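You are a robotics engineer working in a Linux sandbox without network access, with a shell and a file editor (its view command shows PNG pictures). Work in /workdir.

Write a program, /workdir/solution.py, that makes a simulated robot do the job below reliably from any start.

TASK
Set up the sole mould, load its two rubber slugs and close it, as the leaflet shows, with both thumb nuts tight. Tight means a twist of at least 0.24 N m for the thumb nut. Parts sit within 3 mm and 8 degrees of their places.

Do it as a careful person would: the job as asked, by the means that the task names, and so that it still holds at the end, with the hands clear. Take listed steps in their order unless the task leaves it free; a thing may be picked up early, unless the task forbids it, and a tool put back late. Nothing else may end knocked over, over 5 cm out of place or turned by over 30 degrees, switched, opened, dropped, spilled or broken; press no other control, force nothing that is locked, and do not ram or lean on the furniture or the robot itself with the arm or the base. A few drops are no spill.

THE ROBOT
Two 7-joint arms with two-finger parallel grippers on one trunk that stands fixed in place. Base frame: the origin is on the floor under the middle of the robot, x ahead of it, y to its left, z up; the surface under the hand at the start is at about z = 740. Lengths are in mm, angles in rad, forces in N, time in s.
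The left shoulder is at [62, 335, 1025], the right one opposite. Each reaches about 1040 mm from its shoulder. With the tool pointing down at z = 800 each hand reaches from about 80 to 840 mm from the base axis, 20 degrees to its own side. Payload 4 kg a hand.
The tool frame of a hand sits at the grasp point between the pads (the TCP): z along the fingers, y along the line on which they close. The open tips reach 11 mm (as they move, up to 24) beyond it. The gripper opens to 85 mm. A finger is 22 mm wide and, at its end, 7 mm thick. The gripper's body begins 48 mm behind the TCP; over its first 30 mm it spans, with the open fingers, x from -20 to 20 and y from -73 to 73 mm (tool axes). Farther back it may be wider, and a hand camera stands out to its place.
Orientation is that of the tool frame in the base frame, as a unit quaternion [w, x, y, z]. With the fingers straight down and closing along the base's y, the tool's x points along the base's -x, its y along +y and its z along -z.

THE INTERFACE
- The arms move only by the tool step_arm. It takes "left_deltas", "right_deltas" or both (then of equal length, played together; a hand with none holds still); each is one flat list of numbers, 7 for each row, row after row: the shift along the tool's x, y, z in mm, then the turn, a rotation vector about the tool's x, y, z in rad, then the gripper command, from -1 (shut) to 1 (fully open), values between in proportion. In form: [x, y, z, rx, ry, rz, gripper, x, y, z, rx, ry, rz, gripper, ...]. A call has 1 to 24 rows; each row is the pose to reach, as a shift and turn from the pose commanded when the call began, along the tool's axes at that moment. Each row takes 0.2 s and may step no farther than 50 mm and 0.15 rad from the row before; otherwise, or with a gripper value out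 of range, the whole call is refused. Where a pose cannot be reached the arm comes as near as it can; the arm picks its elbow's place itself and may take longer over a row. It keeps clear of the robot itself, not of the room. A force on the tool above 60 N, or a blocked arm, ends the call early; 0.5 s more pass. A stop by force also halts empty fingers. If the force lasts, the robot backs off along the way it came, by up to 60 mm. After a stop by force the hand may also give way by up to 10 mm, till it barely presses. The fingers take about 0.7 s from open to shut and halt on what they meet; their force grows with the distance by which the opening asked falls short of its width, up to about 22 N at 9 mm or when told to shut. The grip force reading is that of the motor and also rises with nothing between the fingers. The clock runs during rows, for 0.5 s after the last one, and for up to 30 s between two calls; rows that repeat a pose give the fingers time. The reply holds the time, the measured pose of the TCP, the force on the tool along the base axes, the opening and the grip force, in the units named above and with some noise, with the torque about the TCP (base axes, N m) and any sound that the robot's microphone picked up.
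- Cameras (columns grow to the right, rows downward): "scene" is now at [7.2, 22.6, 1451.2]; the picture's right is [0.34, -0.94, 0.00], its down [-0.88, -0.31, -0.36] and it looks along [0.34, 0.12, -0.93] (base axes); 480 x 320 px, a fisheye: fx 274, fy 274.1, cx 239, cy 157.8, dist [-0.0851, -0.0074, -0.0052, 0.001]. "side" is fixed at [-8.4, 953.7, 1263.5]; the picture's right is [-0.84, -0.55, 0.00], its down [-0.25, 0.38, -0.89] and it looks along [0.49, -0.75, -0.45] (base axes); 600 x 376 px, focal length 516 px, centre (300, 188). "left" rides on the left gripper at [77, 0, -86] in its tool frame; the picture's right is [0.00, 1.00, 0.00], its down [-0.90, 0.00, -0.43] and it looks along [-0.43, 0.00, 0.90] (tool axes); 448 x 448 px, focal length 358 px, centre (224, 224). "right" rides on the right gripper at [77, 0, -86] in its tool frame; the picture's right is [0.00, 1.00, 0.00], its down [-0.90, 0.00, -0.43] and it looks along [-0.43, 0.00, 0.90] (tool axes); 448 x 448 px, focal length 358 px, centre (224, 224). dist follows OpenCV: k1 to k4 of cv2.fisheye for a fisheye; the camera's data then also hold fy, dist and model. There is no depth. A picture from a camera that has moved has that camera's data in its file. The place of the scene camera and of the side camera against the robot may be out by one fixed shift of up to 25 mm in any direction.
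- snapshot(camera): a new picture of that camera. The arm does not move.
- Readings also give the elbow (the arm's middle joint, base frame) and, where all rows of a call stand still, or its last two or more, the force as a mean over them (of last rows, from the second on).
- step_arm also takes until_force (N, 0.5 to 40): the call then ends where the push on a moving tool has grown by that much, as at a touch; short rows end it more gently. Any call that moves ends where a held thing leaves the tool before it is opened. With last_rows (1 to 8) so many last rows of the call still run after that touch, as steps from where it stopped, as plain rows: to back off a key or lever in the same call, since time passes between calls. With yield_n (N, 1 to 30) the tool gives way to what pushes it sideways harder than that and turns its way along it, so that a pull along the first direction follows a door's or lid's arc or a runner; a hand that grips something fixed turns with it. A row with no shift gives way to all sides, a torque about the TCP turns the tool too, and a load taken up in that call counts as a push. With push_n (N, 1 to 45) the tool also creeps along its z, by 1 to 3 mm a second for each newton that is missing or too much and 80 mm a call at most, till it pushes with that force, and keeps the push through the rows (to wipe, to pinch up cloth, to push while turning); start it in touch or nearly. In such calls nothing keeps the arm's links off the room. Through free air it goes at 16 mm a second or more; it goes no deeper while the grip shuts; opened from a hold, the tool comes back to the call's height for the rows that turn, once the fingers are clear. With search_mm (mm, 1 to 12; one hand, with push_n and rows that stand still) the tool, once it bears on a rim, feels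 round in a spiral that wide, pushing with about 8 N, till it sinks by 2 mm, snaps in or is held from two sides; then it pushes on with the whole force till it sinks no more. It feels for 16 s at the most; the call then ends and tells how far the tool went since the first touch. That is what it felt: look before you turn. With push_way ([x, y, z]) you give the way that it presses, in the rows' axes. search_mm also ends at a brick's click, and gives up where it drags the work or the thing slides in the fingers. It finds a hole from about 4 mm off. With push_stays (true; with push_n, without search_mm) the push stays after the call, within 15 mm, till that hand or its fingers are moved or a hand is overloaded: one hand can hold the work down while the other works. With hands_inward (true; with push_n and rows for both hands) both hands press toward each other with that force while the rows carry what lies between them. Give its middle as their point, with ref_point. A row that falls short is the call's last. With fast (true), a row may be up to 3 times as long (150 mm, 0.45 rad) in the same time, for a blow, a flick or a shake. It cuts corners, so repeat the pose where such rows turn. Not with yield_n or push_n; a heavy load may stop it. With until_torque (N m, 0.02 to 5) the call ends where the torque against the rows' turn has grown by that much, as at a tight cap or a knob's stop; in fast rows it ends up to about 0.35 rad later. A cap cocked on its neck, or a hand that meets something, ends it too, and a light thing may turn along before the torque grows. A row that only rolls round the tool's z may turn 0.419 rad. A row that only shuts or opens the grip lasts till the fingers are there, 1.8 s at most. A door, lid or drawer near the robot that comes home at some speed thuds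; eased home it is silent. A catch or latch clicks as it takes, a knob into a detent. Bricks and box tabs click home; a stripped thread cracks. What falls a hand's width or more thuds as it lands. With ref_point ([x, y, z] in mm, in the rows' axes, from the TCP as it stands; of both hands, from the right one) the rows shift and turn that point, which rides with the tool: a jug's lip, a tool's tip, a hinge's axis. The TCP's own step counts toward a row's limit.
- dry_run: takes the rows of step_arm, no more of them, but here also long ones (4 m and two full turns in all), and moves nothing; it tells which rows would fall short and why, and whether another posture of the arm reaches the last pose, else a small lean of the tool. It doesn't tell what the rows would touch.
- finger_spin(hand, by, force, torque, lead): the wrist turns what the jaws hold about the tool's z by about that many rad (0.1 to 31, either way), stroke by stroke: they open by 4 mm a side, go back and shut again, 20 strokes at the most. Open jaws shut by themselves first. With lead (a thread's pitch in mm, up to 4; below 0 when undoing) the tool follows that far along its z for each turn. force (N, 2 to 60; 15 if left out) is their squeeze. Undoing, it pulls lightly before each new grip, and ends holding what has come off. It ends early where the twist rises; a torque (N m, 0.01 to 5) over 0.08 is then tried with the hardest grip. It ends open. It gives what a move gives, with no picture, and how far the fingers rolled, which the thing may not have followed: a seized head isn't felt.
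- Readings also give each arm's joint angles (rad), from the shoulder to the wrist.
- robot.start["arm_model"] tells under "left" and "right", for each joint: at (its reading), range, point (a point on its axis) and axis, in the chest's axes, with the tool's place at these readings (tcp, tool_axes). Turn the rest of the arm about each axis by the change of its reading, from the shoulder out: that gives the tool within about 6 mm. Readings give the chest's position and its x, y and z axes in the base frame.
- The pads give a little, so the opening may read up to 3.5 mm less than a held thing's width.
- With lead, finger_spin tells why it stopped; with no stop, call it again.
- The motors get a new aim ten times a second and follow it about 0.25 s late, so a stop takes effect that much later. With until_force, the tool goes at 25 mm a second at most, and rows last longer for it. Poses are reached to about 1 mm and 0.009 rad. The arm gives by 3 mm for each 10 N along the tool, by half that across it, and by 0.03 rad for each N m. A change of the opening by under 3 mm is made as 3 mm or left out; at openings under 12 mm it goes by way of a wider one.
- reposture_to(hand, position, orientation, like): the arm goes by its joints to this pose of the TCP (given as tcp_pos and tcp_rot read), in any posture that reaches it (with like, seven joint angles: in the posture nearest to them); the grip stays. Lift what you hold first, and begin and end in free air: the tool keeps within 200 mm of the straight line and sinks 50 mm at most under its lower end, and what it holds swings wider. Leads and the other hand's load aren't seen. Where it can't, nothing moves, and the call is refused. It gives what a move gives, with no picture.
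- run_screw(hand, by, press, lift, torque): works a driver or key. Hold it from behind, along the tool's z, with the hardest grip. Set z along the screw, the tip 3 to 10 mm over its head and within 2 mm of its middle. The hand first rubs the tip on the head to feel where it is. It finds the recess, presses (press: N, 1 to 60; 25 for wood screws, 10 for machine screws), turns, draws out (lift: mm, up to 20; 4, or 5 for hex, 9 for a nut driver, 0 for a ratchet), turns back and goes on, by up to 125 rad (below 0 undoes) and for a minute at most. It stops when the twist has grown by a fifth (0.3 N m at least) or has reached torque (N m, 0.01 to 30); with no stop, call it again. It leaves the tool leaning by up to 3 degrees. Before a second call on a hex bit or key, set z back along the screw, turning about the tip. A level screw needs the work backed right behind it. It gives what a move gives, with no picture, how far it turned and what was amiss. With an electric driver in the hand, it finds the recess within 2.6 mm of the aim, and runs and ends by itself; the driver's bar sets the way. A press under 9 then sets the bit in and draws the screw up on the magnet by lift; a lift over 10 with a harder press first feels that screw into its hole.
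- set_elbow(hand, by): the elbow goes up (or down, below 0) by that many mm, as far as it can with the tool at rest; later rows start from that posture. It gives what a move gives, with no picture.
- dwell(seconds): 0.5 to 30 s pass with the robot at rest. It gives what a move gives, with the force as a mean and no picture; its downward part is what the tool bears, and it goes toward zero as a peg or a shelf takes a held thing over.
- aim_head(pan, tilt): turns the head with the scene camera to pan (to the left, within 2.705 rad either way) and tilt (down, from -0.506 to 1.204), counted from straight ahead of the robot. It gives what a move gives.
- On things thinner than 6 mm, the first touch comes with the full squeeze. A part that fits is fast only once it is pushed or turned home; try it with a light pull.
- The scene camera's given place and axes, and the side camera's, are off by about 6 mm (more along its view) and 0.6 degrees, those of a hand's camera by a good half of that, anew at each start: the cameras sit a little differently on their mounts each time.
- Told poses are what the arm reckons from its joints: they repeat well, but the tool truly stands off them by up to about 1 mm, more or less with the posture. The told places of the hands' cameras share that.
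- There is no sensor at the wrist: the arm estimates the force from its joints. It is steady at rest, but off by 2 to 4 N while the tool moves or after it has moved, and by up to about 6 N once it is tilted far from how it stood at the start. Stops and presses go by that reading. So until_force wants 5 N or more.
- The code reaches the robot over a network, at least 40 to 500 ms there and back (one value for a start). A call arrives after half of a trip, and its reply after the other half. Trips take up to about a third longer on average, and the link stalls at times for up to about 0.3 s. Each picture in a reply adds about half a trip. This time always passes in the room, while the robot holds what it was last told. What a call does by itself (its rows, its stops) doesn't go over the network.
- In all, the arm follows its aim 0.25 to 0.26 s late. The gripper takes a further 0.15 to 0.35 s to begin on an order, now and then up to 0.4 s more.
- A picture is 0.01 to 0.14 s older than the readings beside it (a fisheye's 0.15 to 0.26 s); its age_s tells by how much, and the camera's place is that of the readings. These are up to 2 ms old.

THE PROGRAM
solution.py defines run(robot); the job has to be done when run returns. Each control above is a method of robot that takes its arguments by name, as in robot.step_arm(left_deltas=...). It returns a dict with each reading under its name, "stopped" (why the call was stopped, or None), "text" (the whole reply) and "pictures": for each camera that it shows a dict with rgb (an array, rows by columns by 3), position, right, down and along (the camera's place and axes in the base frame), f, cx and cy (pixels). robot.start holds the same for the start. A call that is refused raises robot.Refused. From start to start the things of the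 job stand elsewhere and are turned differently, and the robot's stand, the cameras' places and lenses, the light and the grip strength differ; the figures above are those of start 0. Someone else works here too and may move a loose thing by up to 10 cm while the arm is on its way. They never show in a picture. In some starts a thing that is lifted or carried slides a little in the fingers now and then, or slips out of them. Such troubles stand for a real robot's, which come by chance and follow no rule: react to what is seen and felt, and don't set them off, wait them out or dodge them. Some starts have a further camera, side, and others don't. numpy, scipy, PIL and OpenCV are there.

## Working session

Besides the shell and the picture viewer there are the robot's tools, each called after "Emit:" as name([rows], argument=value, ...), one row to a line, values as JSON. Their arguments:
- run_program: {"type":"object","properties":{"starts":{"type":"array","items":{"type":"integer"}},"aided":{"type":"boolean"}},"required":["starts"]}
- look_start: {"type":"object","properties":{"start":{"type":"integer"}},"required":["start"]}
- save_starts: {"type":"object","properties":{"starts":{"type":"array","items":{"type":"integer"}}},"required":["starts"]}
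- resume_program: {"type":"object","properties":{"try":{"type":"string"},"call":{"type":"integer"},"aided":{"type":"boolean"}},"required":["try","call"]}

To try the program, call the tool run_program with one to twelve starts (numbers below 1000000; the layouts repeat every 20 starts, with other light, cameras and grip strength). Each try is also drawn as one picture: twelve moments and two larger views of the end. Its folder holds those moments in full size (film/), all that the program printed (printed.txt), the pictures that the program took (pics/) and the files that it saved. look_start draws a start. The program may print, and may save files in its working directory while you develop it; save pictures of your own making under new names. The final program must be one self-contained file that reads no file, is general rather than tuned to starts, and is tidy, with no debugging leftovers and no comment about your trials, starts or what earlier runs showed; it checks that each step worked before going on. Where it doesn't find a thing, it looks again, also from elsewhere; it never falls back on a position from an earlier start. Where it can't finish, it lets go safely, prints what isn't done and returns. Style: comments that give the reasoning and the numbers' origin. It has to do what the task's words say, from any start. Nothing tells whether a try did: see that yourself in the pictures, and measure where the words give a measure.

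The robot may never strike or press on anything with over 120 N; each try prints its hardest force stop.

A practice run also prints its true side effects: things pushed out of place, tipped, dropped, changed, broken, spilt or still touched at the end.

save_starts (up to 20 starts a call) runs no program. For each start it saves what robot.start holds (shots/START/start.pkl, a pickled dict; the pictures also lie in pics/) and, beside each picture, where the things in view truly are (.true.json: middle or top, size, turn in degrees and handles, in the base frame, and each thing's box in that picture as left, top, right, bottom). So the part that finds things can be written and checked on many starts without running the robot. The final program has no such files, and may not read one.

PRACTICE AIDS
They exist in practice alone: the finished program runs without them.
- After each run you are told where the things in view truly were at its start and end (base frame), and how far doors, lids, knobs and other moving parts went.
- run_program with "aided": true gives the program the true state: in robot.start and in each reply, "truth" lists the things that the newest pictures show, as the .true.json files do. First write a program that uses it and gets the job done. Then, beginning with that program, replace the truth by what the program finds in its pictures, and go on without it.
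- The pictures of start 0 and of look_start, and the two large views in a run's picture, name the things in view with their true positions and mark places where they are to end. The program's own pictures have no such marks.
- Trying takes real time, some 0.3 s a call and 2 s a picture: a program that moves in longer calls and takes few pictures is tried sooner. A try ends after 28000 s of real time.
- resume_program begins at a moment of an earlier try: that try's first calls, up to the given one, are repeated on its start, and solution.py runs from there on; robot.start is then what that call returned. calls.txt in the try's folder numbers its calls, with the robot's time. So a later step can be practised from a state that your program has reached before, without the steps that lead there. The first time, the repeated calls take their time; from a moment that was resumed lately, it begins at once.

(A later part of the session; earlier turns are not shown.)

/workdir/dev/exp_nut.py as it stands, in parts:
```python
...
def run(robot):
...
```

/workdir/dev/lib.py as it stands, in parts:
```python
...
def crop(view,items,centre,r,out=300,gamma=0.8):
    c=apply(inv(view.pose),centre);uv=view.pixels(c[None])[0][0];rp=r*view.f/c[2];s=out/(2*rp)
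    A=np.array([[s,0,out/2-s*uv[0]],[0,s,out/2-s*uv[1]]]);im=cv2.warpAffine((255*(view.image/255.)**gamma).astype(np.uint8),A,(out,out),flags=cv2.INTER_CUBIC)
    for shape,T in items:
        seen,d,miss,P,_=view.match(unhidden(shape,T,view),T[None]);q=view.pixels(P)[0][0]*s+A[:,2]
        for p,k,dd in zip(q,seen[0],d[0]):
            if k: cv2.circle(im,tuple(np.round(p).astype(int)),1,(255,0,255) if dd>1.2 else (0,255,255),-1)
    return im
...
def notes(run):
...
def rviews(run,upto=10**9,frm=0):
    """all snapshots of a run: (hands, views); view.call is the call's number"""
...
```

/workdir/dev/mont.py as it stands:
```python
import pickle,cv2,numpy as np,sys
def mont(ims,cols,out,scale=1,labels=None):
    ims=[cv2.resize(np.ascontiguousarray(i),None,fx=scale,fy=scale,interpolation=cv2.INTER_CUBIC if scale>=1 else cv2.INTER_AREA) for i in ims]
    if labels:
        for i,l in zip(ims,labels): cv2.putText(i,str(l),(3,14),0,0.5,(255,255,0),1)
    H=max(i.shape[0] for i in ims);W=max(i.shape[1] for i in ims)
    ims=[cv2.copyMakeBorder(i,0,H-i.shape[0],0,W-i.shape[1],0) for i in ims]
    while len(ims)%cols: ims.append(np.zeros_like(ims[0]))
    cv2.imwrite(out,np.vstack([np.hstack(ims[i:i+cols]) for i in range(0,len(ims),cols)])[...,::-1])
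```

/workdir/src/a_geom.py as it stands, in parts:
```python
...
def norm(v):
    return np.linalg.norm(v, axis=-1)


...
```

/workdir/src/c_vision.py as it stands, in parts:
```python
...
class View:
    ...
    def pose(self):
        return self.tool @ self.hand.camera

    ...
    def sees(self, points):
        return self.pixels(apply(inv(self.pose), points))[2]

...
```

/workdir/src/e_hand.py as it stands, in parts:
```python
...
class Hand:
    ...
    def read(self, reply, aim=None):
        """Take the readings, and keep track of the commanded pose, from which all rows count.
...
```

```bash
cd /workdir; cat src/d_scene.py
```

```text
# ----------------------------------------------------------------------------
# What stands where
# ----------------------------------------------------------------------------
PARTS = (LID, SILVER, RED, TOE, HEEL, INSERT, NUT, SLUG, COLLAR, GUIDE_PIN, CORE_PIN)
TABLE_AREA = ((120, -620), (1000, 900))  # all that the hands can reach or sweep
FLAT = stiffness((20, 20, 0.05, 0.02, 0.02, 20))
FREE = stiffness((15, 15, 3, 10, 10, 20))
ON_SIDE, UPSIDE_DOWN = turn(y=90), turn(x=180)


class Thing:
    def __init__(self, shape, T, score=1.0):
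        self.shape, self.pose, self.score = shape, T, score

    @property
    def place(self):
        return self.pose[:3, 3]

    def contains(self, points):
        local = apply(inv(self.pose), points)
        return any((local @ solid.planes[:, :3].T + solid.planes[:, 3] < 0).all(1).any()
                   for solid in self.shape.solids)

    def overlaps(self, other):
        return any(a.contains(apply(b.pose, [solid.corners.mean(0) for solid in b.shape.solids]))
                   for a, b in ((self, other), (other, self)))


class Relief:
    """The height of the table and the given things over a grid."""

    def __init__(self, things, area=TABLE_AREA, step=3.0):
        self.low, self.step = np.array(area[0], float), step
        self.grid = np.dstack(np.meshgrid(*[np.arange(a, b, step) for a, b in zip(*area)], indexing="ij"))
        self.height = np.full(self.grid.shape[:2], TABLE, np.float32)
        self.widened = {}
        for thing in things:
            for solid in thing.shape.solids:
                corners = apply(thing.pose, solid.corners)
                window = tuple(slice(a.min(), a.max() + 1) for a in self.cells(corners))
                above = np.insert(self.grid[window], 2, 2000, axis=2)
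                enter, leave = solid.span(apply(inv(thing.pose), above), -thing.pose[2, :3])
                self.height[window] = np.maximum(self.height[window], np.where(enter < leave, 2000 - enter, 0))

    def cells(self, points):
        index = np.clip(np.rint((points[..., :2] - self.low) / self.step), 0, np.array(self.height.shape) - 1)
        return index[..., 0].astype(int), index[..., 1].astype(int)

    def disc(self, radius):
        return cv2.getStructuringElement(cv2.MORPH_ELLIPSE, (2 * int(round(radius / self.step)) + 1,) * 2)

    def under(self, points, margin=0):
        """The greatest height within margin of each point."""
        if margin not in self.widened:
            self.widened[margin] = cv2.dilate(self.height, self.disc(margin))
        return self.widened[margin][self.cells(points)]

    def headroom(self, poses, points, margin):
        """For each pose, the least height over the relief of some points that ride on it."""
        points = points @ poses[:, :3, :3].transpose(0, 2, 1) + poses[:, None, :3, 3]
        return (points[..., 2] - self.under(points, margin)).min(1)

    def floor(self):
        """The heights without what is too narrow to lie on, such as pins and racks."""
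        return cv2.morphologyEx(self.height, cv2.MORPH_OPEN, self.disc(16))


def around(point, radius):
    return np.maximum(point[:2] - radius, TABLE_AREA[0]), np.minimum(point[:2] + radius, TABLE_AREA[1])


def rests(shape):
    """The ways in which a thing may be found lying."""
    if shape is NUT:
        return np.eye(4), ON_SIDE, UPSIDE_DOWN
    return (np.eye(4), ON_SIDE) if shape.repeats == 0 else (np.eye(4),)


def shown(view, thing):
    """The share of a thing that a view has in sight."""
    points = apply(thing.pose, thing.shape.edges[::3, :3])
    return view.sees(points[points[:, 2] >= np.median(points[:, 2]) - 0.5]).mean()


def best_views(views, thing, count=4):
    worth = [shown(view, thing) / norm(view.pose[:3, 3] - thing.place) for view in views]
    return [views[i] for i in np.argsort(worth)[::-1][:count] if worth[i] > 0.3 * max(worth)]


def colour_map(colour, views, points):
    """How well a grid of points shows a colour; near views count most."""
    total, count = np.zeros((2, *points.shape[:2]), np.float32)
    for view in views:
        local = apply(inv(view.pose), points)
        _, whole, seen = view.pixels(local)
        weight = seen * (250 / np.maximum(norm(local), 100)) ** 2
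        total += weight * view.colour(colour)[whole[..., 1], whole[..., 0]]
        count += weight
    return total / np.maximum(count, 0.3)


def guesses(shape, rest, views, relief, free):
    """Likely poses on the free cells of a relief: where a map of the thing's colour fits its plan.

    Polished steel has no colour of its own and is sought by its edges instead.
    """
    skin = apply(rest, shape.skin[shape.skin[:, 3:] @ rest[2, :3] > 0.7, :3])
    level = relief.floor() + shape.depth(rest)
    period = shape.repeats if abs(rest[2, 2]) > 0.5 else 180
    reach = norm(skin[:, :2]).max()
    yaws = np.arange(0, max(period, 1), np.clip(400 / reach, 4, 30))
    maps = np.zeros((len(yaws), *level.shape), np.float32)
    if shape.colour == "steel":
        edges = [thinned(shape.edges[shape.edges[:, 12] > 0], 16)] * len(views)
        poses = np.tile(np.eye(4), (free.sum(), 1, 1))
        poses[:, :3, 3] = np.c_[relief.grid[free], level[free]]
        for one, yaw in zip(maps, yaws):
            poses[:, :3, :3] = (turn(z=yaw) @ rest)[:3, :3]
            one[free] = rate(shape, views, edges, shape.skin[:0], poses, 5)[0]
    else:
        colour = free * colour_map(shape.colour, views, np.dstack([relief.grid, level + skin[:, 2].mean()]))
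        half = int(reach / relief.step) + 4
        for one, yaw in zip(maps, yaws):
            inside = np.zeros((2 * half + 1,) * 2, np.float32)
            inside[tuple((np.rint(apply(turn(z=yaw), skin)[:, :2] / relief.step).astype(int) + half).T)] = 1
            inside = cv2.morphologyEx(inside, cv2.MORPH_CLOSE, relief.disc(shape.step * 0.6))
            beside = cv2.dilate(inside, relief.disc(10)) - cv2.dilate(inside, relief.disc(4))
            one[:] = cv2.filter2D(colour, -1, inside / inside.sum() - 0.7 * beside / beside.sum())
    best = maps.max(0)
    peaks = np.argwhere((best == cv2.dilate(best, relief.disc(np.clip(reach / 2, 6, 20)))) & (best > 0.12))
    peaks = sorted(map(tuple, peaks), key=lambda cell: -best[cell])[:4 if shape.repeats else 10]
    return [shift(*relief.grid[cell], level[cell]) @ turn(z=yaws[maps[:, cell[0], cell[1]].argmax()]) @ rest
            for cell in peaks]


def score(outline, tint):
    return outline * min(1.0, 0.25 + 1.5 * tint)


def levelled(T):
    """The nearest pose with the thing's own z upright, upside down or level."""
    axis = T[:3, 2]
    aim = UP * np.sign(axis[2]) if abs(axis[2]) > 0.64 else unit(axis * (1, 1, 0))
    return pose(T[:3, 3], spin(swing(axis, aim)) @ T[:3, :3])


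def settle(shape, views, guess, others):
    """Search round a rough pose for a thing that rests on the table or on the others.

    Height and lean show poorly in a picture, but a thing must have support:
    it lies flat on one of the levels under it or leans across a step.
    """
    ground = Relief(others, around(guess[:3, 3], shape.radius + 45), 1.5)
    points = np.vstack([shape.edges[:, :3], shape.skin[:, :3]])
    flat, n, slack = levelled(guess), 24 if shape.repeats == 0 else 80, 2 + shape.radius / 15
    near = norm(ground.grid - guess[:2, 3]) < shape.radius + 4
    found = []

    def seeds_round(T, count, tilt):
        seeds = scatter(T, count, (slack, slack, 0, tilt, tilt, 6))
        if shape.repeats == 360 or (abs(flat[2, 2]) < 0.5 and shape in (GUIDE_PIN, NUT)):
            seeds[1::2, :3, :3] = spin([0, 0, 180]) @ seeds[1::2, :3, :3]
        return seeds

    levels, cells = np.unique(np.r_[ground.floor()[near], ground.height[near]].round(1), return_counts=True)
    for level in levels[cells > 0.08 * cells.sum()]:
        seeds = seeds_round(raised(flat, level + shape.depth(flat) - flat[2, 3]), n, 0)
        T, *ratings = refine(shape, views, best_of(shape, views, seeds, FLAT), FLAT)
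        # A standing pin may be in a hole; all else needs its middle over the level and nothing higher under it.
        in_hole = shape in (CORE_PIN, GUIDE_PIN) and abs(T[2, 2]) > 0.5
        sunk = 0 if in_hole else np.percentile(ground.under(apply(T, points)), 85) - level
        fault = max(sunk, level - ground.under(T[:3, 3], int(shape.radius / 4) + 1))
        found.append(Thing(shape, T, score(*ratings) + 0.04 - 0.02 * max(fault, 0)))
    if np.ptp(ground.height[near]) > 2:
        seeds = np.r_[guess[None], seeds_round(flat, 4 * n, 6 if shape.radius > 60 else 22)]
        seeds[:, 2, 3] -= ground.headroom(seeds, points, 0)
        T, *ratings = refine(shape, views, best_of(shape, views, seeds, FREE), FREE)
        afloat, sunk = ground.headroom(T[None], points, 2)[0], -ground.headroom(T[None], 0.85 * points, 0)[0]
        found.append(Thing(shape, T, score(*ratings) - 0.02 * max(afloat - 1, sunk - 1, 0)))
    return max(found, key=lambda thing: thing.score)


def sighting(view, edges, T, known, error):
    """A pose in the camera's axes and the root of its weight; error adds what the picture cannot tell."""
    weight, _, moved = [a[0] for a in pull(view, edges, T[None], 0.7)[:3]]
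    spread = np.linalg.inv(moved.T * weight @ moved + known) + np.diag(np.repeat(error, 3)) ** 2
    return view, inv(view.pose) @ T, np.linalg.inv(np.linalg.cholesky(spread))


def sight_pads(hand, views):
    """Where the hand's own open fingers stand from its camera. In the mean of many pictures only they are sharp."""
    view = View({**views[-1].picture, "rgb": np.mean([view.image for view in views], axis=0)}, hand)
    view.tool, view.depth[:] = views[-1].tool, 5000
    edges, known = pad_edges(np.mean([view.width for view in views])), stiffness((5, 5, 5, 0.3, 0.3, 0.3))
    poses = fit([view], [edges], scatter(view.tool, 400, (4, 4, 4, 0, 0, 0)), known, (8, 6, 4, 3, 2, 1.5, 1, 1))
    ratings = agreement(view.match(edges, poses)[1], 1.5).mean(1)
    if ratings.max() < 0.5:
        raise Trouble(f"the {hand.side} camera does not make out its fingers")
    hand.pads = sighting(view, edges, poses[ratings.argmax()], known, (0.1, 0.3))
    hand.camera = inv(hand.pads[1])


def calibrate(hands, views, fixtures):
    """Solve for the cameras' seats on their mounts together with the places of some fixtures.

    A mount is out by some 3 mm and 0.35 degrees. The pads fix it near the
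    fingers. Farther off, each picture tells where a fixture stands from the
    camera, and pictures from different sides agree only if the mount is right.
    """
    loose, sightings = stiffness((8, 8, 8, 0.7, 0.7, 2)), []
    for (i, thing), view in itertools.product(enumerate(fixtures), views):
        if shown(view, thing) > 0.7:
            seeds = scatter(thing.pose, 40, (4, 4, 2, 0, 0, 0.5))
            T, outline, _ = refine(thing.shape, [view], best_of(thing.shape, [view], seeds, loose), loose)
            if outline > 0.45:
                sightings.append((i, *sighting(view, unhidden(thing.shape, T, view), T, loose, (0.7, 0.1))))

    def unpack(x):
        steps = np.zeros((len(fixtures), 6))
        steps[:, [0, 1, 5]] = x[12:].reshape(-1, 3)
        return ({hand: hand.told_camera @ pose(row[:3], spin(row[3:])) for hand, row in zip(hands, x[:12].reshape(2, 6))},
                stepped(np.array([thing.pose for thing in fixtures]), steps))

    def misses(x):
        cameras, poses = unpack(x)
        pairs = [(poses[i], *rest) for i, *rest in sightings] + [(hand.pads[0].tool, *hand.pads) for hand in hands]
        return np.concatenate([x[:12] / np.tile([4, 4, 4, 0.3, 0.3, 0.3], 2), x[12:] / 20] + [
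            root @ offsets((view.tool @ cameras[view.hand] @ seen)[None], T[None])[0] for T, view, seen, root in pairs])

    errors = [inv(hand.told_camera) @ hand.camera for hand in hands]
    x = np.concatenate([np.r_[E[:3, 3], rotvec(E[:3, :3])] for E in errors] + [np.zeros(3 * len(fixtures))])
    cameras, poses = unpack(least_squares(misses, x, loss="cauchy", f_scale=2).x)
    for hand in hands:
        hand.camera = cameras[hand]
    for thing, T in zip(fixtures, poses):
        thing.pose = T
    return sightings  #DEV


def sight_rim(view, T, diameter):
    """By how much a level hole lies off the place T where it is expected."""
    rim = Shape("rim", None, 1.2).mark(circle(diameter / 2, n=32), 0).edges
    found = fit([view], [rim], T[None], stiffness((0.8, 0.8, 0.02, 0.01, 0.01, 0.01)), (3, 2, 1.5, 1.2, 1.2))
    seen, distance = view.match(rim, found)[:2]
    note('rim', off=found[0, :3, 3] - T[:3, 3], seen=seen.mean(), fits=(seen * agreement(distance, 1.8)).mean())  #DEV
    return (found[0, :3, 3] - T[:3, 3]) * ((seen * agreement(distance, 1.8)).mean() > 0.2)


def search(shape, views, guess, spread, n):
    """Find a large, flat fixture near a guess."""
    near = best_views(views, Thing(shape, guess), 7)
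    if not near:
        return Thing(shape, guess, 0.0)
    skin = thinned(shape.skin[shape.skin[:, 5] > 0.7], 100)
    # A long edge fits at many places along it, so each direction is then searched by itself.
    for x, y, yaw in ((spread, spread, 4), (2.4 * spread, 1, 0.3), (1, spread / 2, 1)):
        seeds = scatter(guess, 10 * n, (x, y, 0, 0, 0, yaw), guess[:3, :3])
        tinted, area = np.sum([view.tint(shape, skin, seeds) for view in near], axis=0)
        seeds = np.r_[guess[None], seeds[np.argsort(-tinted / (area + 20))[:n]], seeds[1:n]]
        guess = best_of(shape, near, seeds, FLAT, scale=3)
    T, *ratings = refine(shape, near, guess, FLAT, scale=3)
    return Thing(shape, T, score(*ratings))


def find_base(views):
    """The base is known by its red stripe, and may lie on either side of it."""
    relief = Relief([])
    found = [search(BASE, views, guess @ flip, 8, 15) for flip in (np.eye(4), shift(y=-120) @ turn(z=180))
             for guess in guesses(BASE, np.eye(4), views, relief, relief.height > 0)]
    if not any(thing.score > 0.5 for thing in found):
        raise Trouble("the mould's base is not in sight")
    return max(found, key=lambda thing: thing.score)


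class Scene:
    def __init__(self):
        self.fixtures = []  # base, mats, racks, leaflet
        self.fitted = {}    # for each filled seat, its part
        self.loose = []
        self.rim = None     # the table's edges, as lines with outward normals

    def things(self, without=None):
        return [thing for thing in (*self.fixtures, *self.fitted.values(), *self.loose) if thing is not without]

    def fixture(self, shape):
        return next((thing for thing in self.fixtures if thing.shape is shape), None)

    def draw(self, views, things):
        for view in views:
            view.clear()
            for thing in things:
                if thing.shape is not MAT:
                    view.draw(thing.shape.solids, thing.pose)

    def on_table(self, points, margin=0):
        return (points[..., :2] @ self.rim[:, :2].T + self.rim[:, 2] < -margin).all(-1)

    def find_fixtures(self, hands, views):
        """Find the table's edges and the base, then the rest of the station round it."""
        def beside(shape, x, y, z, spread, n):
            guess = raised(self.mould(), TABLE - self.mould()[2, 3]) @ shift(x, y, z) @ pose(shape.origin)
            return search(shape, views, guess, spread, n)

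        self.draw(views, [])
        relief = Relief([])
        green = colour_map("table", views, np.dstack([relief.grid, relief.height])) > 0.5
        green = cv2.morphologyEx(green.astype(np.uint8), cv2.MORPH_OPEN, relief.disc(12)) > 0
        self.rim = ConvexHull(relief.grid[green]).equations
        self.fixtures = [find_base(views)]
        # The station keeps its plan; these places, in the mould's axes, are only where each search begins.
        self.fixtures += [beside(CORE_RACK, 290, 30, 9, 8, 40), beside(GUIDE_RACK, 290, 85, 9, 8, 40)]
        calibrate(hands, views, self.fixtures)
        mats = [beside(MAT, x, -40, 0, 15, 50) for x in (-290, 290)]
        rest = Thing(LID_REST, mats[0].pose @ shift(0, 85, 8))
        self.fixtures += [*mats, rest, beside(LEAFLET, 25, 160, 0, 25, 100)]

    def sharpen(self, hands, views):
        """With pictures from all sides, the cameras' mounts and the fixtures come out to about 1 mm."""
        self.draw(views, [self.fixture(LEAFLET)])
        calibrate(hands, views, self.fixtures[:3])
        for thing in self.fixtures:
            if thing.shape in (MAT, LEAFLET):
                thing.pose = refine(thing.shape, best_views(views, thing, 8), thing.pose, FLAT, scale=2.5)[0]
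        self.fixture(LID_REST).pose = self.fixture(MAT).pose @ shift(0, 85, 8)

    def mould(self):
        """The axes in which the parts are drawn."""
        return self.fixture(BASE).pose @ pose(-BASE.origin)

    def move_mould(self, T):
        """The base stands loose; what is fitted goes with it."""
        move = T @ inv(self.fixture(BASE).pose)
        for thing in (self.fixture(BASE), *self.fitted.values()):
            thing.pose = move @ thing.pose

    def racked_pins(self):
        """Where guide pins would stand in the racks; pictures have to confirm them."""
        return [Thing(GUIDE_PIN, rack.pose @ shift(x, y, GUIDE_PIN.origin[2] - rack.shape.origin[2]))
                for rack in self.fixtures if rack.shape is GUIDE_RACK for x, y in RACK_HOLES]

    def discover(self, views, shapes, area=TABLE_AREA):
        """Add the things of these shapes that the views show in an area."""
        self.draw(views, self.things())
        # Parts of like colour and size compete for the same patch; large ones go first.
        for (colour, _), alike in itertools.groupby(shapes, lambda shape: (shape.colour, shape.repeats == 0)):
            relief = Relief(self.things(), area)
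            taken = self.things() + [Thing(HANDLE, thing.pose) for thing in self.things() if thing.shape is LID]
            taken = [thing for thing in taken if thing.shape.colour == colour or thing.shape is LEAFLET]
            free = (Relief(taken, area).under(relief.grid, 4) == TABLE) & self.on_table(relief.grid)
            found = []
            for shape in alike:
                for rest in rests(shape):
                    for guess in guesses(shape, rest, views, relief, free):
                        near = best_views(views, Thing(shape, guess))
                        if near:
                            found.append(settle(shape, near, guess, self.things()))
            for thing in sorted(found, key=lambda thing: -thing.score):
                if self.on_table(thing.place, 5) and not any(map(thing.overlaps, self.loose)):
                    note('cand', thing, views=best_views(views, thing)[:2], quiet=thing.score < 0.4)  #DEV
                    if thing.score > 0.5:
                        self.loose.append(thing)
                        for view in views:
                            view.draw(thing.shape.solids, thing.pose)
```

```bash
cd /workdir; grep -E "cand|survey" runs/017_start85/log.txt | cut -d' ' -f1,4- | cut -c1-110 | head -34; grep -E " reply |TROUB" runs/017_start85/log.txt | cut -c1-230 | head -3; echo; grep -E "cand collar|survey" runs/017_start97/log.txt runs/017_start89/log.txt runs/017_start90/log.txt | cut -d' ' -f1,4- | cut -c10-120; cat dev/show.py; sed -n '/^def scene/,$p' dev/lib.py
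```

```text
65 silver half s0.84 [374.9 360.2 762.0] t0
65 red half s0.86 [272.7 317.7 764.0] t2
65 heel plate s0.90 [297.1 157.6 745.0] t0
65 toe plate s0.82 [370.7 -295.2 754.0] t0
65 size insert s0.84 [397.1 -216.5 754.0] t0
65 thumb nut s0.86 [405.6 -421.7 748.0] t0
65 thumb nut s0.75 [237.5 -203.9 749.7] t11
65 slug s0.94 [255.3 -264.3 754.7] t7
65 slug s0.89 [534.2 70.1 747.0] t0
65 collar s0.86 [286.2 -24.3 745.0] t0
65 collar s0.82 [500.6 -436.2 745.0] t0
65 collar s0.60 [491.5 400.7 767.8] t90
65 core pin s0.82 [539.9 -25.7 752.4] t0
65 core pin s0.80 [274.0 -181.6 761.3] t0
65 core pin s0.72 [488.6 -302.5 761.3] t0
65 core pin s0.71 [450.4 -320.5 761.3] t0
65 [440.0 70.4 764.0] 0 1 1 1 1 1 2 2 3 4 4 fix[0.83 0.97 0.85 0.86 0.88 1.0 0.8]
435 lid s0.50 [553.3 291.0 771.0] t0
540 1308s reply stopped=None extra={'left hand out of reach, approached as far as the arm can': 'row 15 (row 15: the arm would meet the other arm; short by 4.0 mm and 0.105 rad)'}
541 1310s reply stopped=None extra={'left hand out of reach, approached as far as the arm can': 'row 3 (row 3: the arm would meet the other arm; short by 3.0 mm and 0.105 rad)'}
542 1311s reply stopped=None extra={'left hand out of reach, approached as far as the arm can': 'row 3 (row 3: the arm would meet the other arm; short by 3.0 mm and 0.105 rad)'}

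start97/log.txt:61 collar s0.87 [296.5 163.1 745.0] t0
start97/log.txt:61 collar s0.49 [709.7 -124.6 745.0] t0
start97/log.txt:61 [490.0 269.8 764.0] 1 1 1 1 1 1 2 2 1 4 4 fix[0.88 0.92 0.85 0.82 0.9 1.0 0.89]
start97/log.txt:390 collar s0.73 [431.5 344.8 776.5] t101
start97/log.txt:390 collar s0.66 [431.5 205.5 776.9] t101
start97/log.txt:390 collar s0.62 [552.6 168.7 776.8] t101
start97/log.txt:390 collar s0.60 [431.7 367.7 776.7] t101
start89/log.txt:59 collar s0.94 [389.1 104.3 745.0] t0
start89/log.txt:59 collar s0.72 [747.3 -449.6 751.7] t90
start89/log.txt:59 collar s0.72 [764.1 -467.2 751.7] t90
start89/log.txt:59 collar s0.64 [751.1 -438.7 751.8] t90
start89/log.txt:59 collar s0.43 [773.6 -479.1 751.7] t90
start89/log.txt:59 [489.8 219.9 764.0] 1 0 1 1 1 1 2 2 4 4 4 fix[0.9 0.87 0.82 0.72 0.89 1.0 0.91]
start89/log.txt:555 collar s0.81 [380.2 -211.5 751.1] t37
start90/log.txt:66 collar s0.84 [373.2 -121.6 754.0] t0
start90/log.txt:66 collar s0.78 [755.8 -440.3 751.8] t90
start90/log.txt:66 collar s0.76 [353.6 -216.7 748.4] t23
start90/log.txt:66 collar s0.72 [770.0 -472.3 751.7] t90
start90/log.txt:66 [489.7 220.2 764.0] 1 1 1 1 1 1 2 2 4 4 4 fix[0.88 0.89 0.83 0.87 0.86 1.0 0.9]
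exec(open('/workdir/dev/lib.py').read())
# show.py run call[:tag] ... [-r radius] : pictures of notes with the fitted thing drawn in
a=sys.argv[1:];R=0;S=448;C=4
for k in('-r','-s','-c'):
    if k in a: i=a.index(k);v=float(a[i+1]);del a[i:i+2];R,S,C={'-r':(v,S,C),'-s':(R,int(v),C),'-c':(R,S,int(v))}[k]
ims=[];lab=[]
for x in a:
    if '_' in x: N=notes(x);continue
    c,_,tag=x.partition(':')
    for n in N:
        if n.call==int(c) and n.ids and (n.tag==tag or not tag and n.tag!='mould'):
            for v in n.views():
                v.clear();it=[(n.thing.shape,n.thing.pose)]
                ims.append(crop(v,it,n.thing.place,R,S) if R else cv2.resize(overlay(v,it),(S,S)));lab.append(f'{n.call} {n.tag}')
mont(ims,min(C,len(ims)),'/workdir/dev/o.png',labels=lab)
def scene(n):
    sc=Scene();F,M,sc.rim=pickle.load(open(f'/workdir/dev/cal{n}.pkl','rb'));sc.fixtures=[Thing(BYNAME[a],b,c) for a,b,c in F]
    sc.loose=[Thing(BYNAME[a],b,c) for a,b,c in pickle.load(open(f'/workdir/dev/loose{n}.pkl','rb'))];return sc
class FR:
    def __init__(s,n=0): s.start={'chest position':[0,0,1025],'pictures':{k:dict(right=[0,1,0],down=[.9,0,.43],along=[.43,0,-.9],position=[323,y,1086]) for k,y in(('left',400),('right',-200))}};[s.start.update({f'{k}_tcp_pos':p,f'{k}_tcp_rot':[0,0,1,0],f'{k}_gripper_width':85,f'{k}_contact_force':[0,0,0],f'{k}_elbow':[0,0,0],f'{k}_joint angles':[0]*7}) for k,p in(('left',[400,400,1000]),('right',[400,-200,1000]))]
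def desc(p):
    pit=angle_between(-p.grip.tool[:3,2],UP)
    return f"{p.hand.side[0]}{'' if p.seat else '*'}{p.cost:.0f}"+(f"p{pit:.0f}" if pit>1 else '')+(f"o{p.opening-p.grip.width:.0f}" if p.opening-p.grip.width<15 else '')
class Note: pass
def notes(run):
    f=open(glob.glob(f'/workdir/runs/{run}/notes.pkl')[0],'rb');raw={};N=[];cache={};import os;rc=f'/workdir/dev/recal_{run}.pkl';rc=pickle.load(open(rc,'rb')) if os.path.exists(rc) else None
    def view(i):
        if i not in cache:
            _,_,side,png,told,fo,c,tool,w,mount,gains=raw[i];h=FakeHand(side);h.pose=tool;h.width=w;h.camera=mount if told is None else inv(tool)@told@mount;h.gains=gains
            if rc: h.camera=rc[0][side]
            cache[i]=View(dict(rgb=cv2.imdecode(png,1),f=fo,cx=c[0]+.5,cy=c[1]+.5),h)
        return cache[i]
    un=lambda t:Thing(BYNAME[t[0]],t[1],t[2])
    while True:
        try: r=pickle.load(f)
        except Exception: break
        if r[0]=='view': raw[r[1]]=r;continue
        n=Note();n.text=r[1];n.call=int(r[1].split()[0]);n.tag=r[1].split()[2];n.thing=r[2] and un(r[2]);n.ids=r[3];n.views=lambda ids=r[3]:[view(i) for i in ids]
        n.scene=Scene();n.scene.fixtures,n.scene.fitted,n.scene.loose=[[un(t) for t in l] for l in r[4]];[setattr(t,'pose',p) for t,p in zip(n.scene.fixtures,rc[1] if rc else [])];n.scene.fitted=dict(enumerate(n.scene.fitted));n.scene.rim=r[5];n.cal=r[6];n.truth=r[7];N.append(n)
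    return N
def replies(run):
    f=open(glob.glob(f'/workdir/runs/{run}/replies.pkl')[0],'rb');R=[]
    while True:
        try: R.append(pickle.load(f))
        except Exception: return R
def rviews(run,upto=10**9,frm=0):
    """all snapshots of a run: (hands, views); view.call is the call's number"""
    H={k:FakeHand(k) for k in('left','right')};V=[]
    for i,(name,kw,o) in enumerate(replies(run)):
        if i>upto: break
        for k,h in H.items():
            if f'{k}_tcp_pos' in o: h.pose=quatpose(o[f'{k}_tcp_pos'],o[f'{k}_tcp_rot']);h.width=float(o[f'{k}_gripper_width'])
        if name=='snapshot' and i>=frm:
            k=kw['camera'];p=dict(o['pictures'][k]);p['rgb']=cv2.imdecode(p['rgb'],1);v=View(p,H[k]);v.call=i;v.truth=o.get('truth');V.append(v)
    return H,V
```

```bash
cd /workdir; cat src/c_vision.py
```

```text
# ----------------------------------------------------------------------------
# Matching models to hand-camera pictures
# ----------------------------------------------------------------------------
TABLE = 740.0

# A material's colour is a stretch in the plane of log(red / green) and
# log(blue / green), after the table's green has been brought to TABLE_GREEN:
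# its two ends, its width, and the range of its green level. Metals run from
# pale in a highlight to deep in the shade.
TABLE_GREEN = (-0.24, -0.205, 140)
COLOURS = {
    "stripe": ((0.7, -0.08), (1.0, -0.1), 0.12, (15, 200)),
    "red": ((0.7, -0.2), (1.3, -0.3), 0.15, (8, 200)),
    "blue": ((-0.35, 0.45), (-0.7, 0.9), 0.15, (10, 220)),
    "brass": ((0.08, -0.5), (0.24, -1.2), 0.10, (20, 400)),
    "copper": ((0.27, -0.33), (0.65, -0.85), 0.07, (25, 400)),
    "wood": ((0.15, -0.24), (0.20, -0.36), 0.05, (40, 240)),
    "rubber": ((0.09, -0.09), (0.17, -0.18), 0.04, (50, 240)),
    "silver": ((-0.07, -0.01), (0.0, 0.01), 0.035, (70, 400)),
    "black": ((-0.04, 0.0), (0.0, 0.03), 0.03, (15, 110)),
    "steel": ((-0.12, -0.08), (0.0, 0.03), 0.05, (30, 400)),
    "table": ((-0.27, -0.25), (-0.18, -0.15), 0.05, (40, 240)),
}
RANDOM = np.random.default_rng(0)
BINS = 8  # edges are sorted by direction, 22.5 degrees to a bin


def tip(width):
    """How far the fingertips stand beyond the TCP: each swings on a 57 mm link."""
    return 24.3 - 57 + np.sqrt(57 ** 2 - ((width - 12) / 2) ** 2)


def finger_solids(width):
    """Pads, their backs and the links, in tool axes, measured in pictures of the hand."""
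    y, z = width / 2, tip(width)
    solids = []
    for side in (-1, 1):
        links = [(y, z - 37.5), (y + 16, z - 37.5), (y + 33, z - 44), (68, -90), (6, -80)]
        solids += [block((-11, 11), (side * y, side * (y + 7.5)), (z - 37.5, z)),
                   block((-7.5, 7.5), (side * (y + 7.5), side * (y + 14)), (z - 37.5, z - 6)),
                   Solid([(x, side * b, c) for b, c in links for x in ((-15, 15) if c > z - 40 else (-20, 20))])]
    return solids


def pad_edges(width):
    """The clearest lines of the two pads, as rows of edges in tool axes."""
    z0, z1, rows = tip(width) - 37.5, tip(width), []
    lines = [((11, 1.4, z0 + 3), (11, 1.4, z1 - 2)), ((11, 6.55, z0 + 3), (11, 6.55, z1 - 2)),
             ((11, 2.4, z0), (11, 5.6, z0)), ((-6, 0, z1), (6, 0, z1)), ((-8, 0, z0), (8, 0, z0)),
             ((-11, 0, z0 + 3), (-11, 0, z1 - 5))]
    for (one, other), side in itertools.product(lines, (-1, 1)):
        points = (np.linspace(one, other, 8) + (0, width / 2, 0)) * (1, side, 1)
        rows += [np.r_[point, unit(points[-1] - points[0]), -UP, -UP, 0] for point in points]
    return np.array(rows)


def colour_gains(images):
    """Gains that bring the table, the one large green thing in view, to its standard colour."""
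    pixels = np.vstack([image[::4, ::4].reshape(-1, 3) for image in images]).astype(float) + 1
    red, green, blue = pixels[(pixels[:, 1] > 1.1 * pixels[:, [0, 2]].max(1)) & (pixels[:, 1] > 50)].T
    standard = np.exp([TABLE_GREEN[0], 0, TABLE_GREEN[1]]) * TABLE_GREEN[2]
    return standard / np.median(green) / (np.median(red / green), 1, np.median(blue / green))


class View:
    """One picture of a hand camera. Its hand holds the camera's pose in tool axes and its colour gains."""

    def __init__(self, picture, hand):
        self.picture = picture
        self.hand, self.tool, self.width = hand, hand.pose.copy(), hand.width
        self.image, self.f = np.asarray(picture["rgb"]), picture["f"]
        self.centre = np.array([picture["cx"], picture["cy"]]) - 0.5
        self.limit = np.array(self.image.shape[1::-1]) - 1
        self.colours = {}
        self.find_edges()
        self.clear()

    @property
    def pose(self):
        return self.tool @ self.hand.camera

    def find_edges(self):
        """Thin colour edges to a fraction of a pixel and, by direction, the nearest one to each pixel."""
        image = cv2.GaussianBlur(self.image.astype(np.float32), (0, 0), 0.7)
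        gx, gy = cv2.Scharr(image, -1, 1, 0) / 32, cv2.Scharr(image, -1, 0, 1) / 32
        xx, yy, xy = dot(gx, gx), dot(gy, gy), 2 * dot(gx, gy)
        strength = np.sqrt((xx + yy + np.hypot(xx - yy, xy)) / 2)
        a, b = cv2.GaussianBlur(xx - yy, (0, 0), 1), cv2.GaussianBlur(xy, (0, 0), 1)
        steady, angle = np.sqrt(np.hypot(a, b)), np.arctan2(b, a) / 2
        v, u = np.indices(strength.shape, np.float32)
        nx, ny = np.cos(angle), np.sin(angle)
        far_back, back, ahead, far_ahead = [cv2.remap(strength, u + s * nx, v + s * ny, cv2.INTER_LINEAR)
                                            for s in (-2.5, -1, 1, 2.5)]
        # The median is the grain. The rim of a soft shadow is a ramp, not a ridge.
        floor = 1.8 * np.median(steady) + 0.012 * image.mean(2)
        on = (strength > back) & (strength >= ahead) & (steady > floor)
        on &= strength - np.minimum(far_back, far_ahead) > 0.7 * floor
        _, labels, stats, _ = cv2.connectedComponentsWithStats(on.astype(np.uint8))
        on &= stats[labels, cv2.CC_STAT_AREA] >= 4
        s = (ahead - back) / (2 * np.maximum(2 * strength - back - ahead, 1e-6))
        exact = np.dstack([u + s * nx, v + s * ny])
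        self.nearest = np.full((BINS, *on.shape, 2), 127, np.int8)  # the way there, in 1/8 px
        for i in range(BINS):
            chosen = on & (np.cos(2 * (angle - i * np.pi / BINS)) > np.cos(2 * np.pi / BINS))
            if chosen.any():
                _, labels = cv2.distanceTransformWithLabels((~chosen).astype(np.uint8), cv2.DIST_L2, 5,
                                                            labelType=cv2.DIST_LABEL_PIXEL)
                way = exact[chosen][labels - 1] - np.dstack([u, v])
                self.nearest[i] = np.clip(np.round(8 * way), -127, 127)

    def colour(self, name):
        """How well each pixel fits a material, from 0 to 1."""
        if name not in self.colours:
            one, other, width, (dark, bright) = COLOURS[name]
            image = cv2.GaussianBlur(self.image.astype(np.float32), (0, 0), 1.2) * self.hand.gains
            logs = np.log(image + 6)
            off, stretch = logs[..., ::2] - logs[..., 1:2] - one, np.subtract(other, one)
            off -= np.clip(off @ stretch / (stretch @ stretch), 0, 1)[..., None] * stretch
            fits = np.exp(-dot(off, off) / (2 * width ** 2)) * (image[..., 1] > dark) * (image[..., 1] < bright)
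            self.colours[name] = fits.astype(np.float16)
        return self.colours[name]

    def clear(self):
        """Forget all that was drawn into the view but the fingers."""
        self.depth = np.full(self.image.shape[:2], 5000, np.float32)
        self.draw(finger_solids(self.width), self.tool, 1.0)

    def draw(self, solids, T, grow=0.0):
        """Enter solids in the depth map, which tells what is hidden behind them."""
        M = inv(T) @ self.pose
        for solid in solids:
            corners = apply(inv(M), solid.corners)
            pixels = corners[:, :2] / np.maximum(corners[:, 2:], 1) * self.f + self.centre
            u0, v0 = np.clip(pixels.min(0) - 4, 0, self.limit).astype(int)
            u1, v1 = np.clip(pixels.max(0) + 4, 0, self.limit).astype(int)
            if u0 < u1 and v0 < v1 and corners[:, 2].max() > 1:
                v, u = np.mgrid[v0:v1 + 1:2, u0:u1 + 1:2] + 0.5
                rays = np.dstack([(np.dstack([u, v]) - self.centre) / self.f, np.ones(u.shape)])
                enter, leave = solid.span(M[:3, 3], rays @ M[:3, :3].T, grow)
                hits = np.where((enter < leave) & (enter > 0), enter, 5000).repeat(2, 0).repeat(2, 1)
                window = self.depth[v0:v1 + 1, u0:u1 + 1]
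                np.minimum(window, hits[:window.shape[0], :window.shape[1]], out=window)

    def pixels(self, points):
        """For points in the camera's axes: place in the picture, nearest pixel, and whether in sight."""
        exact = points[..., :2] / np.maximum(points[..., 2:], 1) * self.f + self.centre
        whole = np.clip(np.rint(exact), 0, self.limit).astype(int)
        u, v = whole[..., 0], whole[..., 1]
        seen = (u > 2) & (v > 2) & (u < self.limit[0] - 2) & (v < self.limit[1] - 2) & (points[..., 2] > 30)
        return exact, whole, seen & (self.depth[v, u] > points[..., 2] - 3)

    def sees(self, points):
        return self.pixels(apply(inv(self.pose), points))[2]

    def match(self, edges, poses):
        """Compare model edges with the picture's, for many poses at once.

        For each pose and edge: whether it is in sight, the distance to the
        nearest edge of the same direction and the part of it across the edge
        (pixels), the point, and how the edge moves in the picture as that
        point moves (camera axes).
        """
        M = inv(self.pose) @ poses
        turned = M[:, :3, :3].transpose(0, 2, 1)
        points, ways = edges[:, :3] @ turned + M[:, None, :3, 3], edges[:, 3:6] @ turned
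        eye = -(turned @ M[:, :3, 3:])[..., 0]
        facing = ((eye @ edges[:, 6:9].T > dot(edges[:, :3], edges[:, 6:9]))
                  | (eye @ edges[:, 9:12].T > dot(edges[:, :3], edges[:, 9:12])))
        across = np.cross(points, ways)
        barrel = edges[:, 12] > 0
        if barrel.any():
            # The line of sight grazes a barrel a little short of its widest.
            radius, aside, way = edges[barrel, 12:], across[:, barrel], ways[:, barrel]
            near = np.minimum(radius / np.maximum(norm(aside), 1e-6)[..., None], 1)
            points[:, barrel] += radius * (unit(aside) * np.sqrt(1 - near ** 2) + np.cross(unit(aside), way) * near)
            across[:, barrel] = np.cross(points[:, barrel], way)
            facing[:, barrel] = near[..., 0] < 0.3
        across /= np.maximum(norm(across[..., :2]), 1e-6)[..., None]
        exact, whole, seen = self.pixels(points)
        bins = np.rint(np.arctan2(across[..., 1], across[..., 0]) * BINS / np.pi).astype(int) % BINS
        way = self.nearest[bins, whole[..., 1], whole[..., 0]] / 8 + whole - exact
        miss = dot(way, across[..., :2])
        distance = np.sqrt(miss ** 2 + 0.3 * np.maximum(dot(way, way) - miss ** 2 - 0.5, 0))
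        return facing & seen, distance, miss, points, across * self.f / np.maximum(points[..., 2:], 1)

    def tint(self, shape, skin, poses):
        """Summed colour fit and count of the skin points that face upwards and are in sight.

        Metal sides mirror the green table, so only upper faces show a part's own colour.
        """
        M = inv(self.pose) @ poses
        turned = M[:, :3, :3].transpose(0, 2, 1)
        points = skin[:, :3] @ turned + M[:, None, :3, 3]
        _, whole, seen = self.pixels(points)
        seen &= (poses[:, 2, :3] @ skin[:, 3:].T > 0.7) & (dot(skin[:, 3:] @ turned, unit(points)) < -0.3)
        return (self.colour(shape.colour)[whole[..., 1], whole[..., 0]] * seen).sum(1, dtype=float), seen.sum(1)


def unhidden(shape, T, view):
    """The edges that the thing does not hide from this view by itself."""
    edges = shape.edges
    ways = apply(inv(T), view.pose[:3, 3]) - edges[:, :3]
    free = np.ones(len(edges), bool)
    for solid in shape.solids:
        enter, leave = solid.span(edges[:, :3], unit(ways), -0.6)
        free &= (enter > leave) | (leave < 3) | ((edges[:, 12] > 0) & (enter < 0))
    return edges[free]


def agreement(distance, scale):
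    return 1 / (1 + (distance / scale) ** 2) ** 2


def pull(view, edges, poses, scale):
    """One view's share of a least-squares step.

    Returns weights, misses, and their slopes against a move of the thing
    (base axes, about its middle) and against a move of the camera (its axes).
    """
    seen, distance, miss, points, slope = view.match(edges, poses)
    # Neighbouring edge points share their errors: a view counts as some 40 readings.
    weight = seen * agreement(distance, scale) / scale ** 2 * 40 / np.maximum(seen.sum(1, keepdims=True), 40)
    middle = apply(inv(view.pose), poses[:, None, :3, 3])
    to_base = view.pose[:3, :3].T
    moved = np.concatenate([slope @ to_base, np.radians(np.cross(points - middle, slope)) @ to_base], -1)
    return weight, miss, moved, points, slope


def stepped(poses, steps):
    out = poses.copy()
    out[:, :3, 3] += steps[:, :3]
    out[:, :3, :3] = spin(steps[:, 3:]) @ poses[:, :3, :3]
    return out


def offsets(poses, others):
    return np.hstack([poses[:, :3, 3] - others[:, :3, 3],
                      rotvec(poses[:, :3, :3] @ others[:, :3, :3].transpose(0, 2, 1))])


def stiffness(give, axes=np.eye(3)):
    """The weight of what is known beforehand: give is its spread in x, y, z and about them."""
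    frame = np.kron(np.eye(2), axes)
    return frame @ np.diag(1 / np.square(give, dtype=float)) @ frame.T


def fit(views, edges, poses, known, scales, anchors=None):
    """Draw poses onto the pictures' edges, reaching less far (in pixels) at each step."""
    anchors = poses if anchors is None else anchors
    for scale in scales:
        lhs, rhs = known, offsets(anchors, poses) @ known
        for view, some in zip(views, edges):
            weight, miss, moved, _, _ = pull(view, some, poses, scale)
            weighted = (moved * weight[..., None]).transpose(0, 2, 1)
            lhs, rhs = lhs + weighted @ moved, rhs + (weighted @ miss[..., None])[..., 0]
        poses = stepped(poses, np.linalg.solve(lhs, rhs[..., None])[..., 0])
    return poses


def rate(shape, views, edges, skin, poses, scale):
    """Share of a thing's edges that the pictures show, and share of its skin with the right colour."""
    hits = count = tinted = area = 0
    for view, some in zip(views, edges):
        seen, distance = view.match(some, poses)[:2]
        hits, count = hits + (seen * agreement(distance, scale)).sum(1), count + seen.sum(1)
        a, b = view.tint(shape, skin, poses)
        tinted, area = tinted + a, area + b
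    return hits / np.maximum(count, 0.2 * len(edges[0]) + 1), tinted / np.maximum(area, 1)


def thinned(rows, n):
    return rows[RANDOM.permutation(len(rows))[:n]]


def scatter(T, n, spread, axes=np.eye(3)):
    """T itself and n - 1 random poses round it."""
    steps = (RANDOM.normal(size=(n, 6)) * spread) @ np.kron(np.eye(2), axes).T
    steps[0] = 0
    return stepped(np.repeat(T[None], n, axis=0), steps)


def best_of(shape, views, seeds, known, anchors=None, scale=1.8):
    """Let many guesses settle on a sample of the edges, and keep the best."""
    up = seeds[0, 2, :3]
    edges = [thinned(shape.edges[np.maximum(shape.edges[:, 6:9] @ up, shape.edges[:, 9:12] @ up) > -0.8], 130)]
    edges, skin = edges * len(views), thinned(shape.skin[shape.skin[:, 3:] @ up > 0.3], 80)
    poses = fit(views, edges, seeds, known, (8, 6, 4, 3, 2, 2), anchors)
    outline, tint = rate(shape, views, edges, skin, poses, scale)
    return poses[np.argmax(outline * (0.3 + tint))]


def refine(shape, views, T, known, anchor=None, scale=1.8):
    """The exact pose near T, with the ratings of its outline and its colour."""
    edges = [unhidden(shape, T, view) for view in views]
    poses = fit(views, edges, T[None], known, np.array([1.7, 1.1, 0.8, 0.6, 0.6]) * scale,
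                None if anchor is None else anchor[None])
    outline, tint = rate(shape, views, edges, shape.skin, poses, scale)
    return poses[0], outline[0], tint[0]
```

```bash
cd /workdir; python3 - <<'E'
exec(open('dev/lib.py').read())
ims=[];lab=[]
for run,pts in(('017_start85',[((488,360,778),150)]),('017_start97',[((710,-125,745),40)]),('017_start89',[((750,-450,750),80)])):
    N=notes(run);n=[x for x in N if x.tag=='survey'][0]
    H,V=rviews(run,n.call)
    for k,(c,g) in zip(('left','right'),n.cal): H[k].camera=c;H[k].gains=g
    for p,r in pts:
        p=np.array(p,float)
        W=sorted([v for v in V if v.sees(p[None])[0]],key=lambda v:norm(v.pose[:3,3]-p))[:4]
        for v in W: ims.append(crop(v,[],p,r,300));lab.append(f'{run[-2:]} {v.call}')
        while len(ims)%4: ims.append(ims[-1]*0);lab.append('')
mont(ims,4,'dev/o.png',labels=lab)
E
```

```text
(no output)
```

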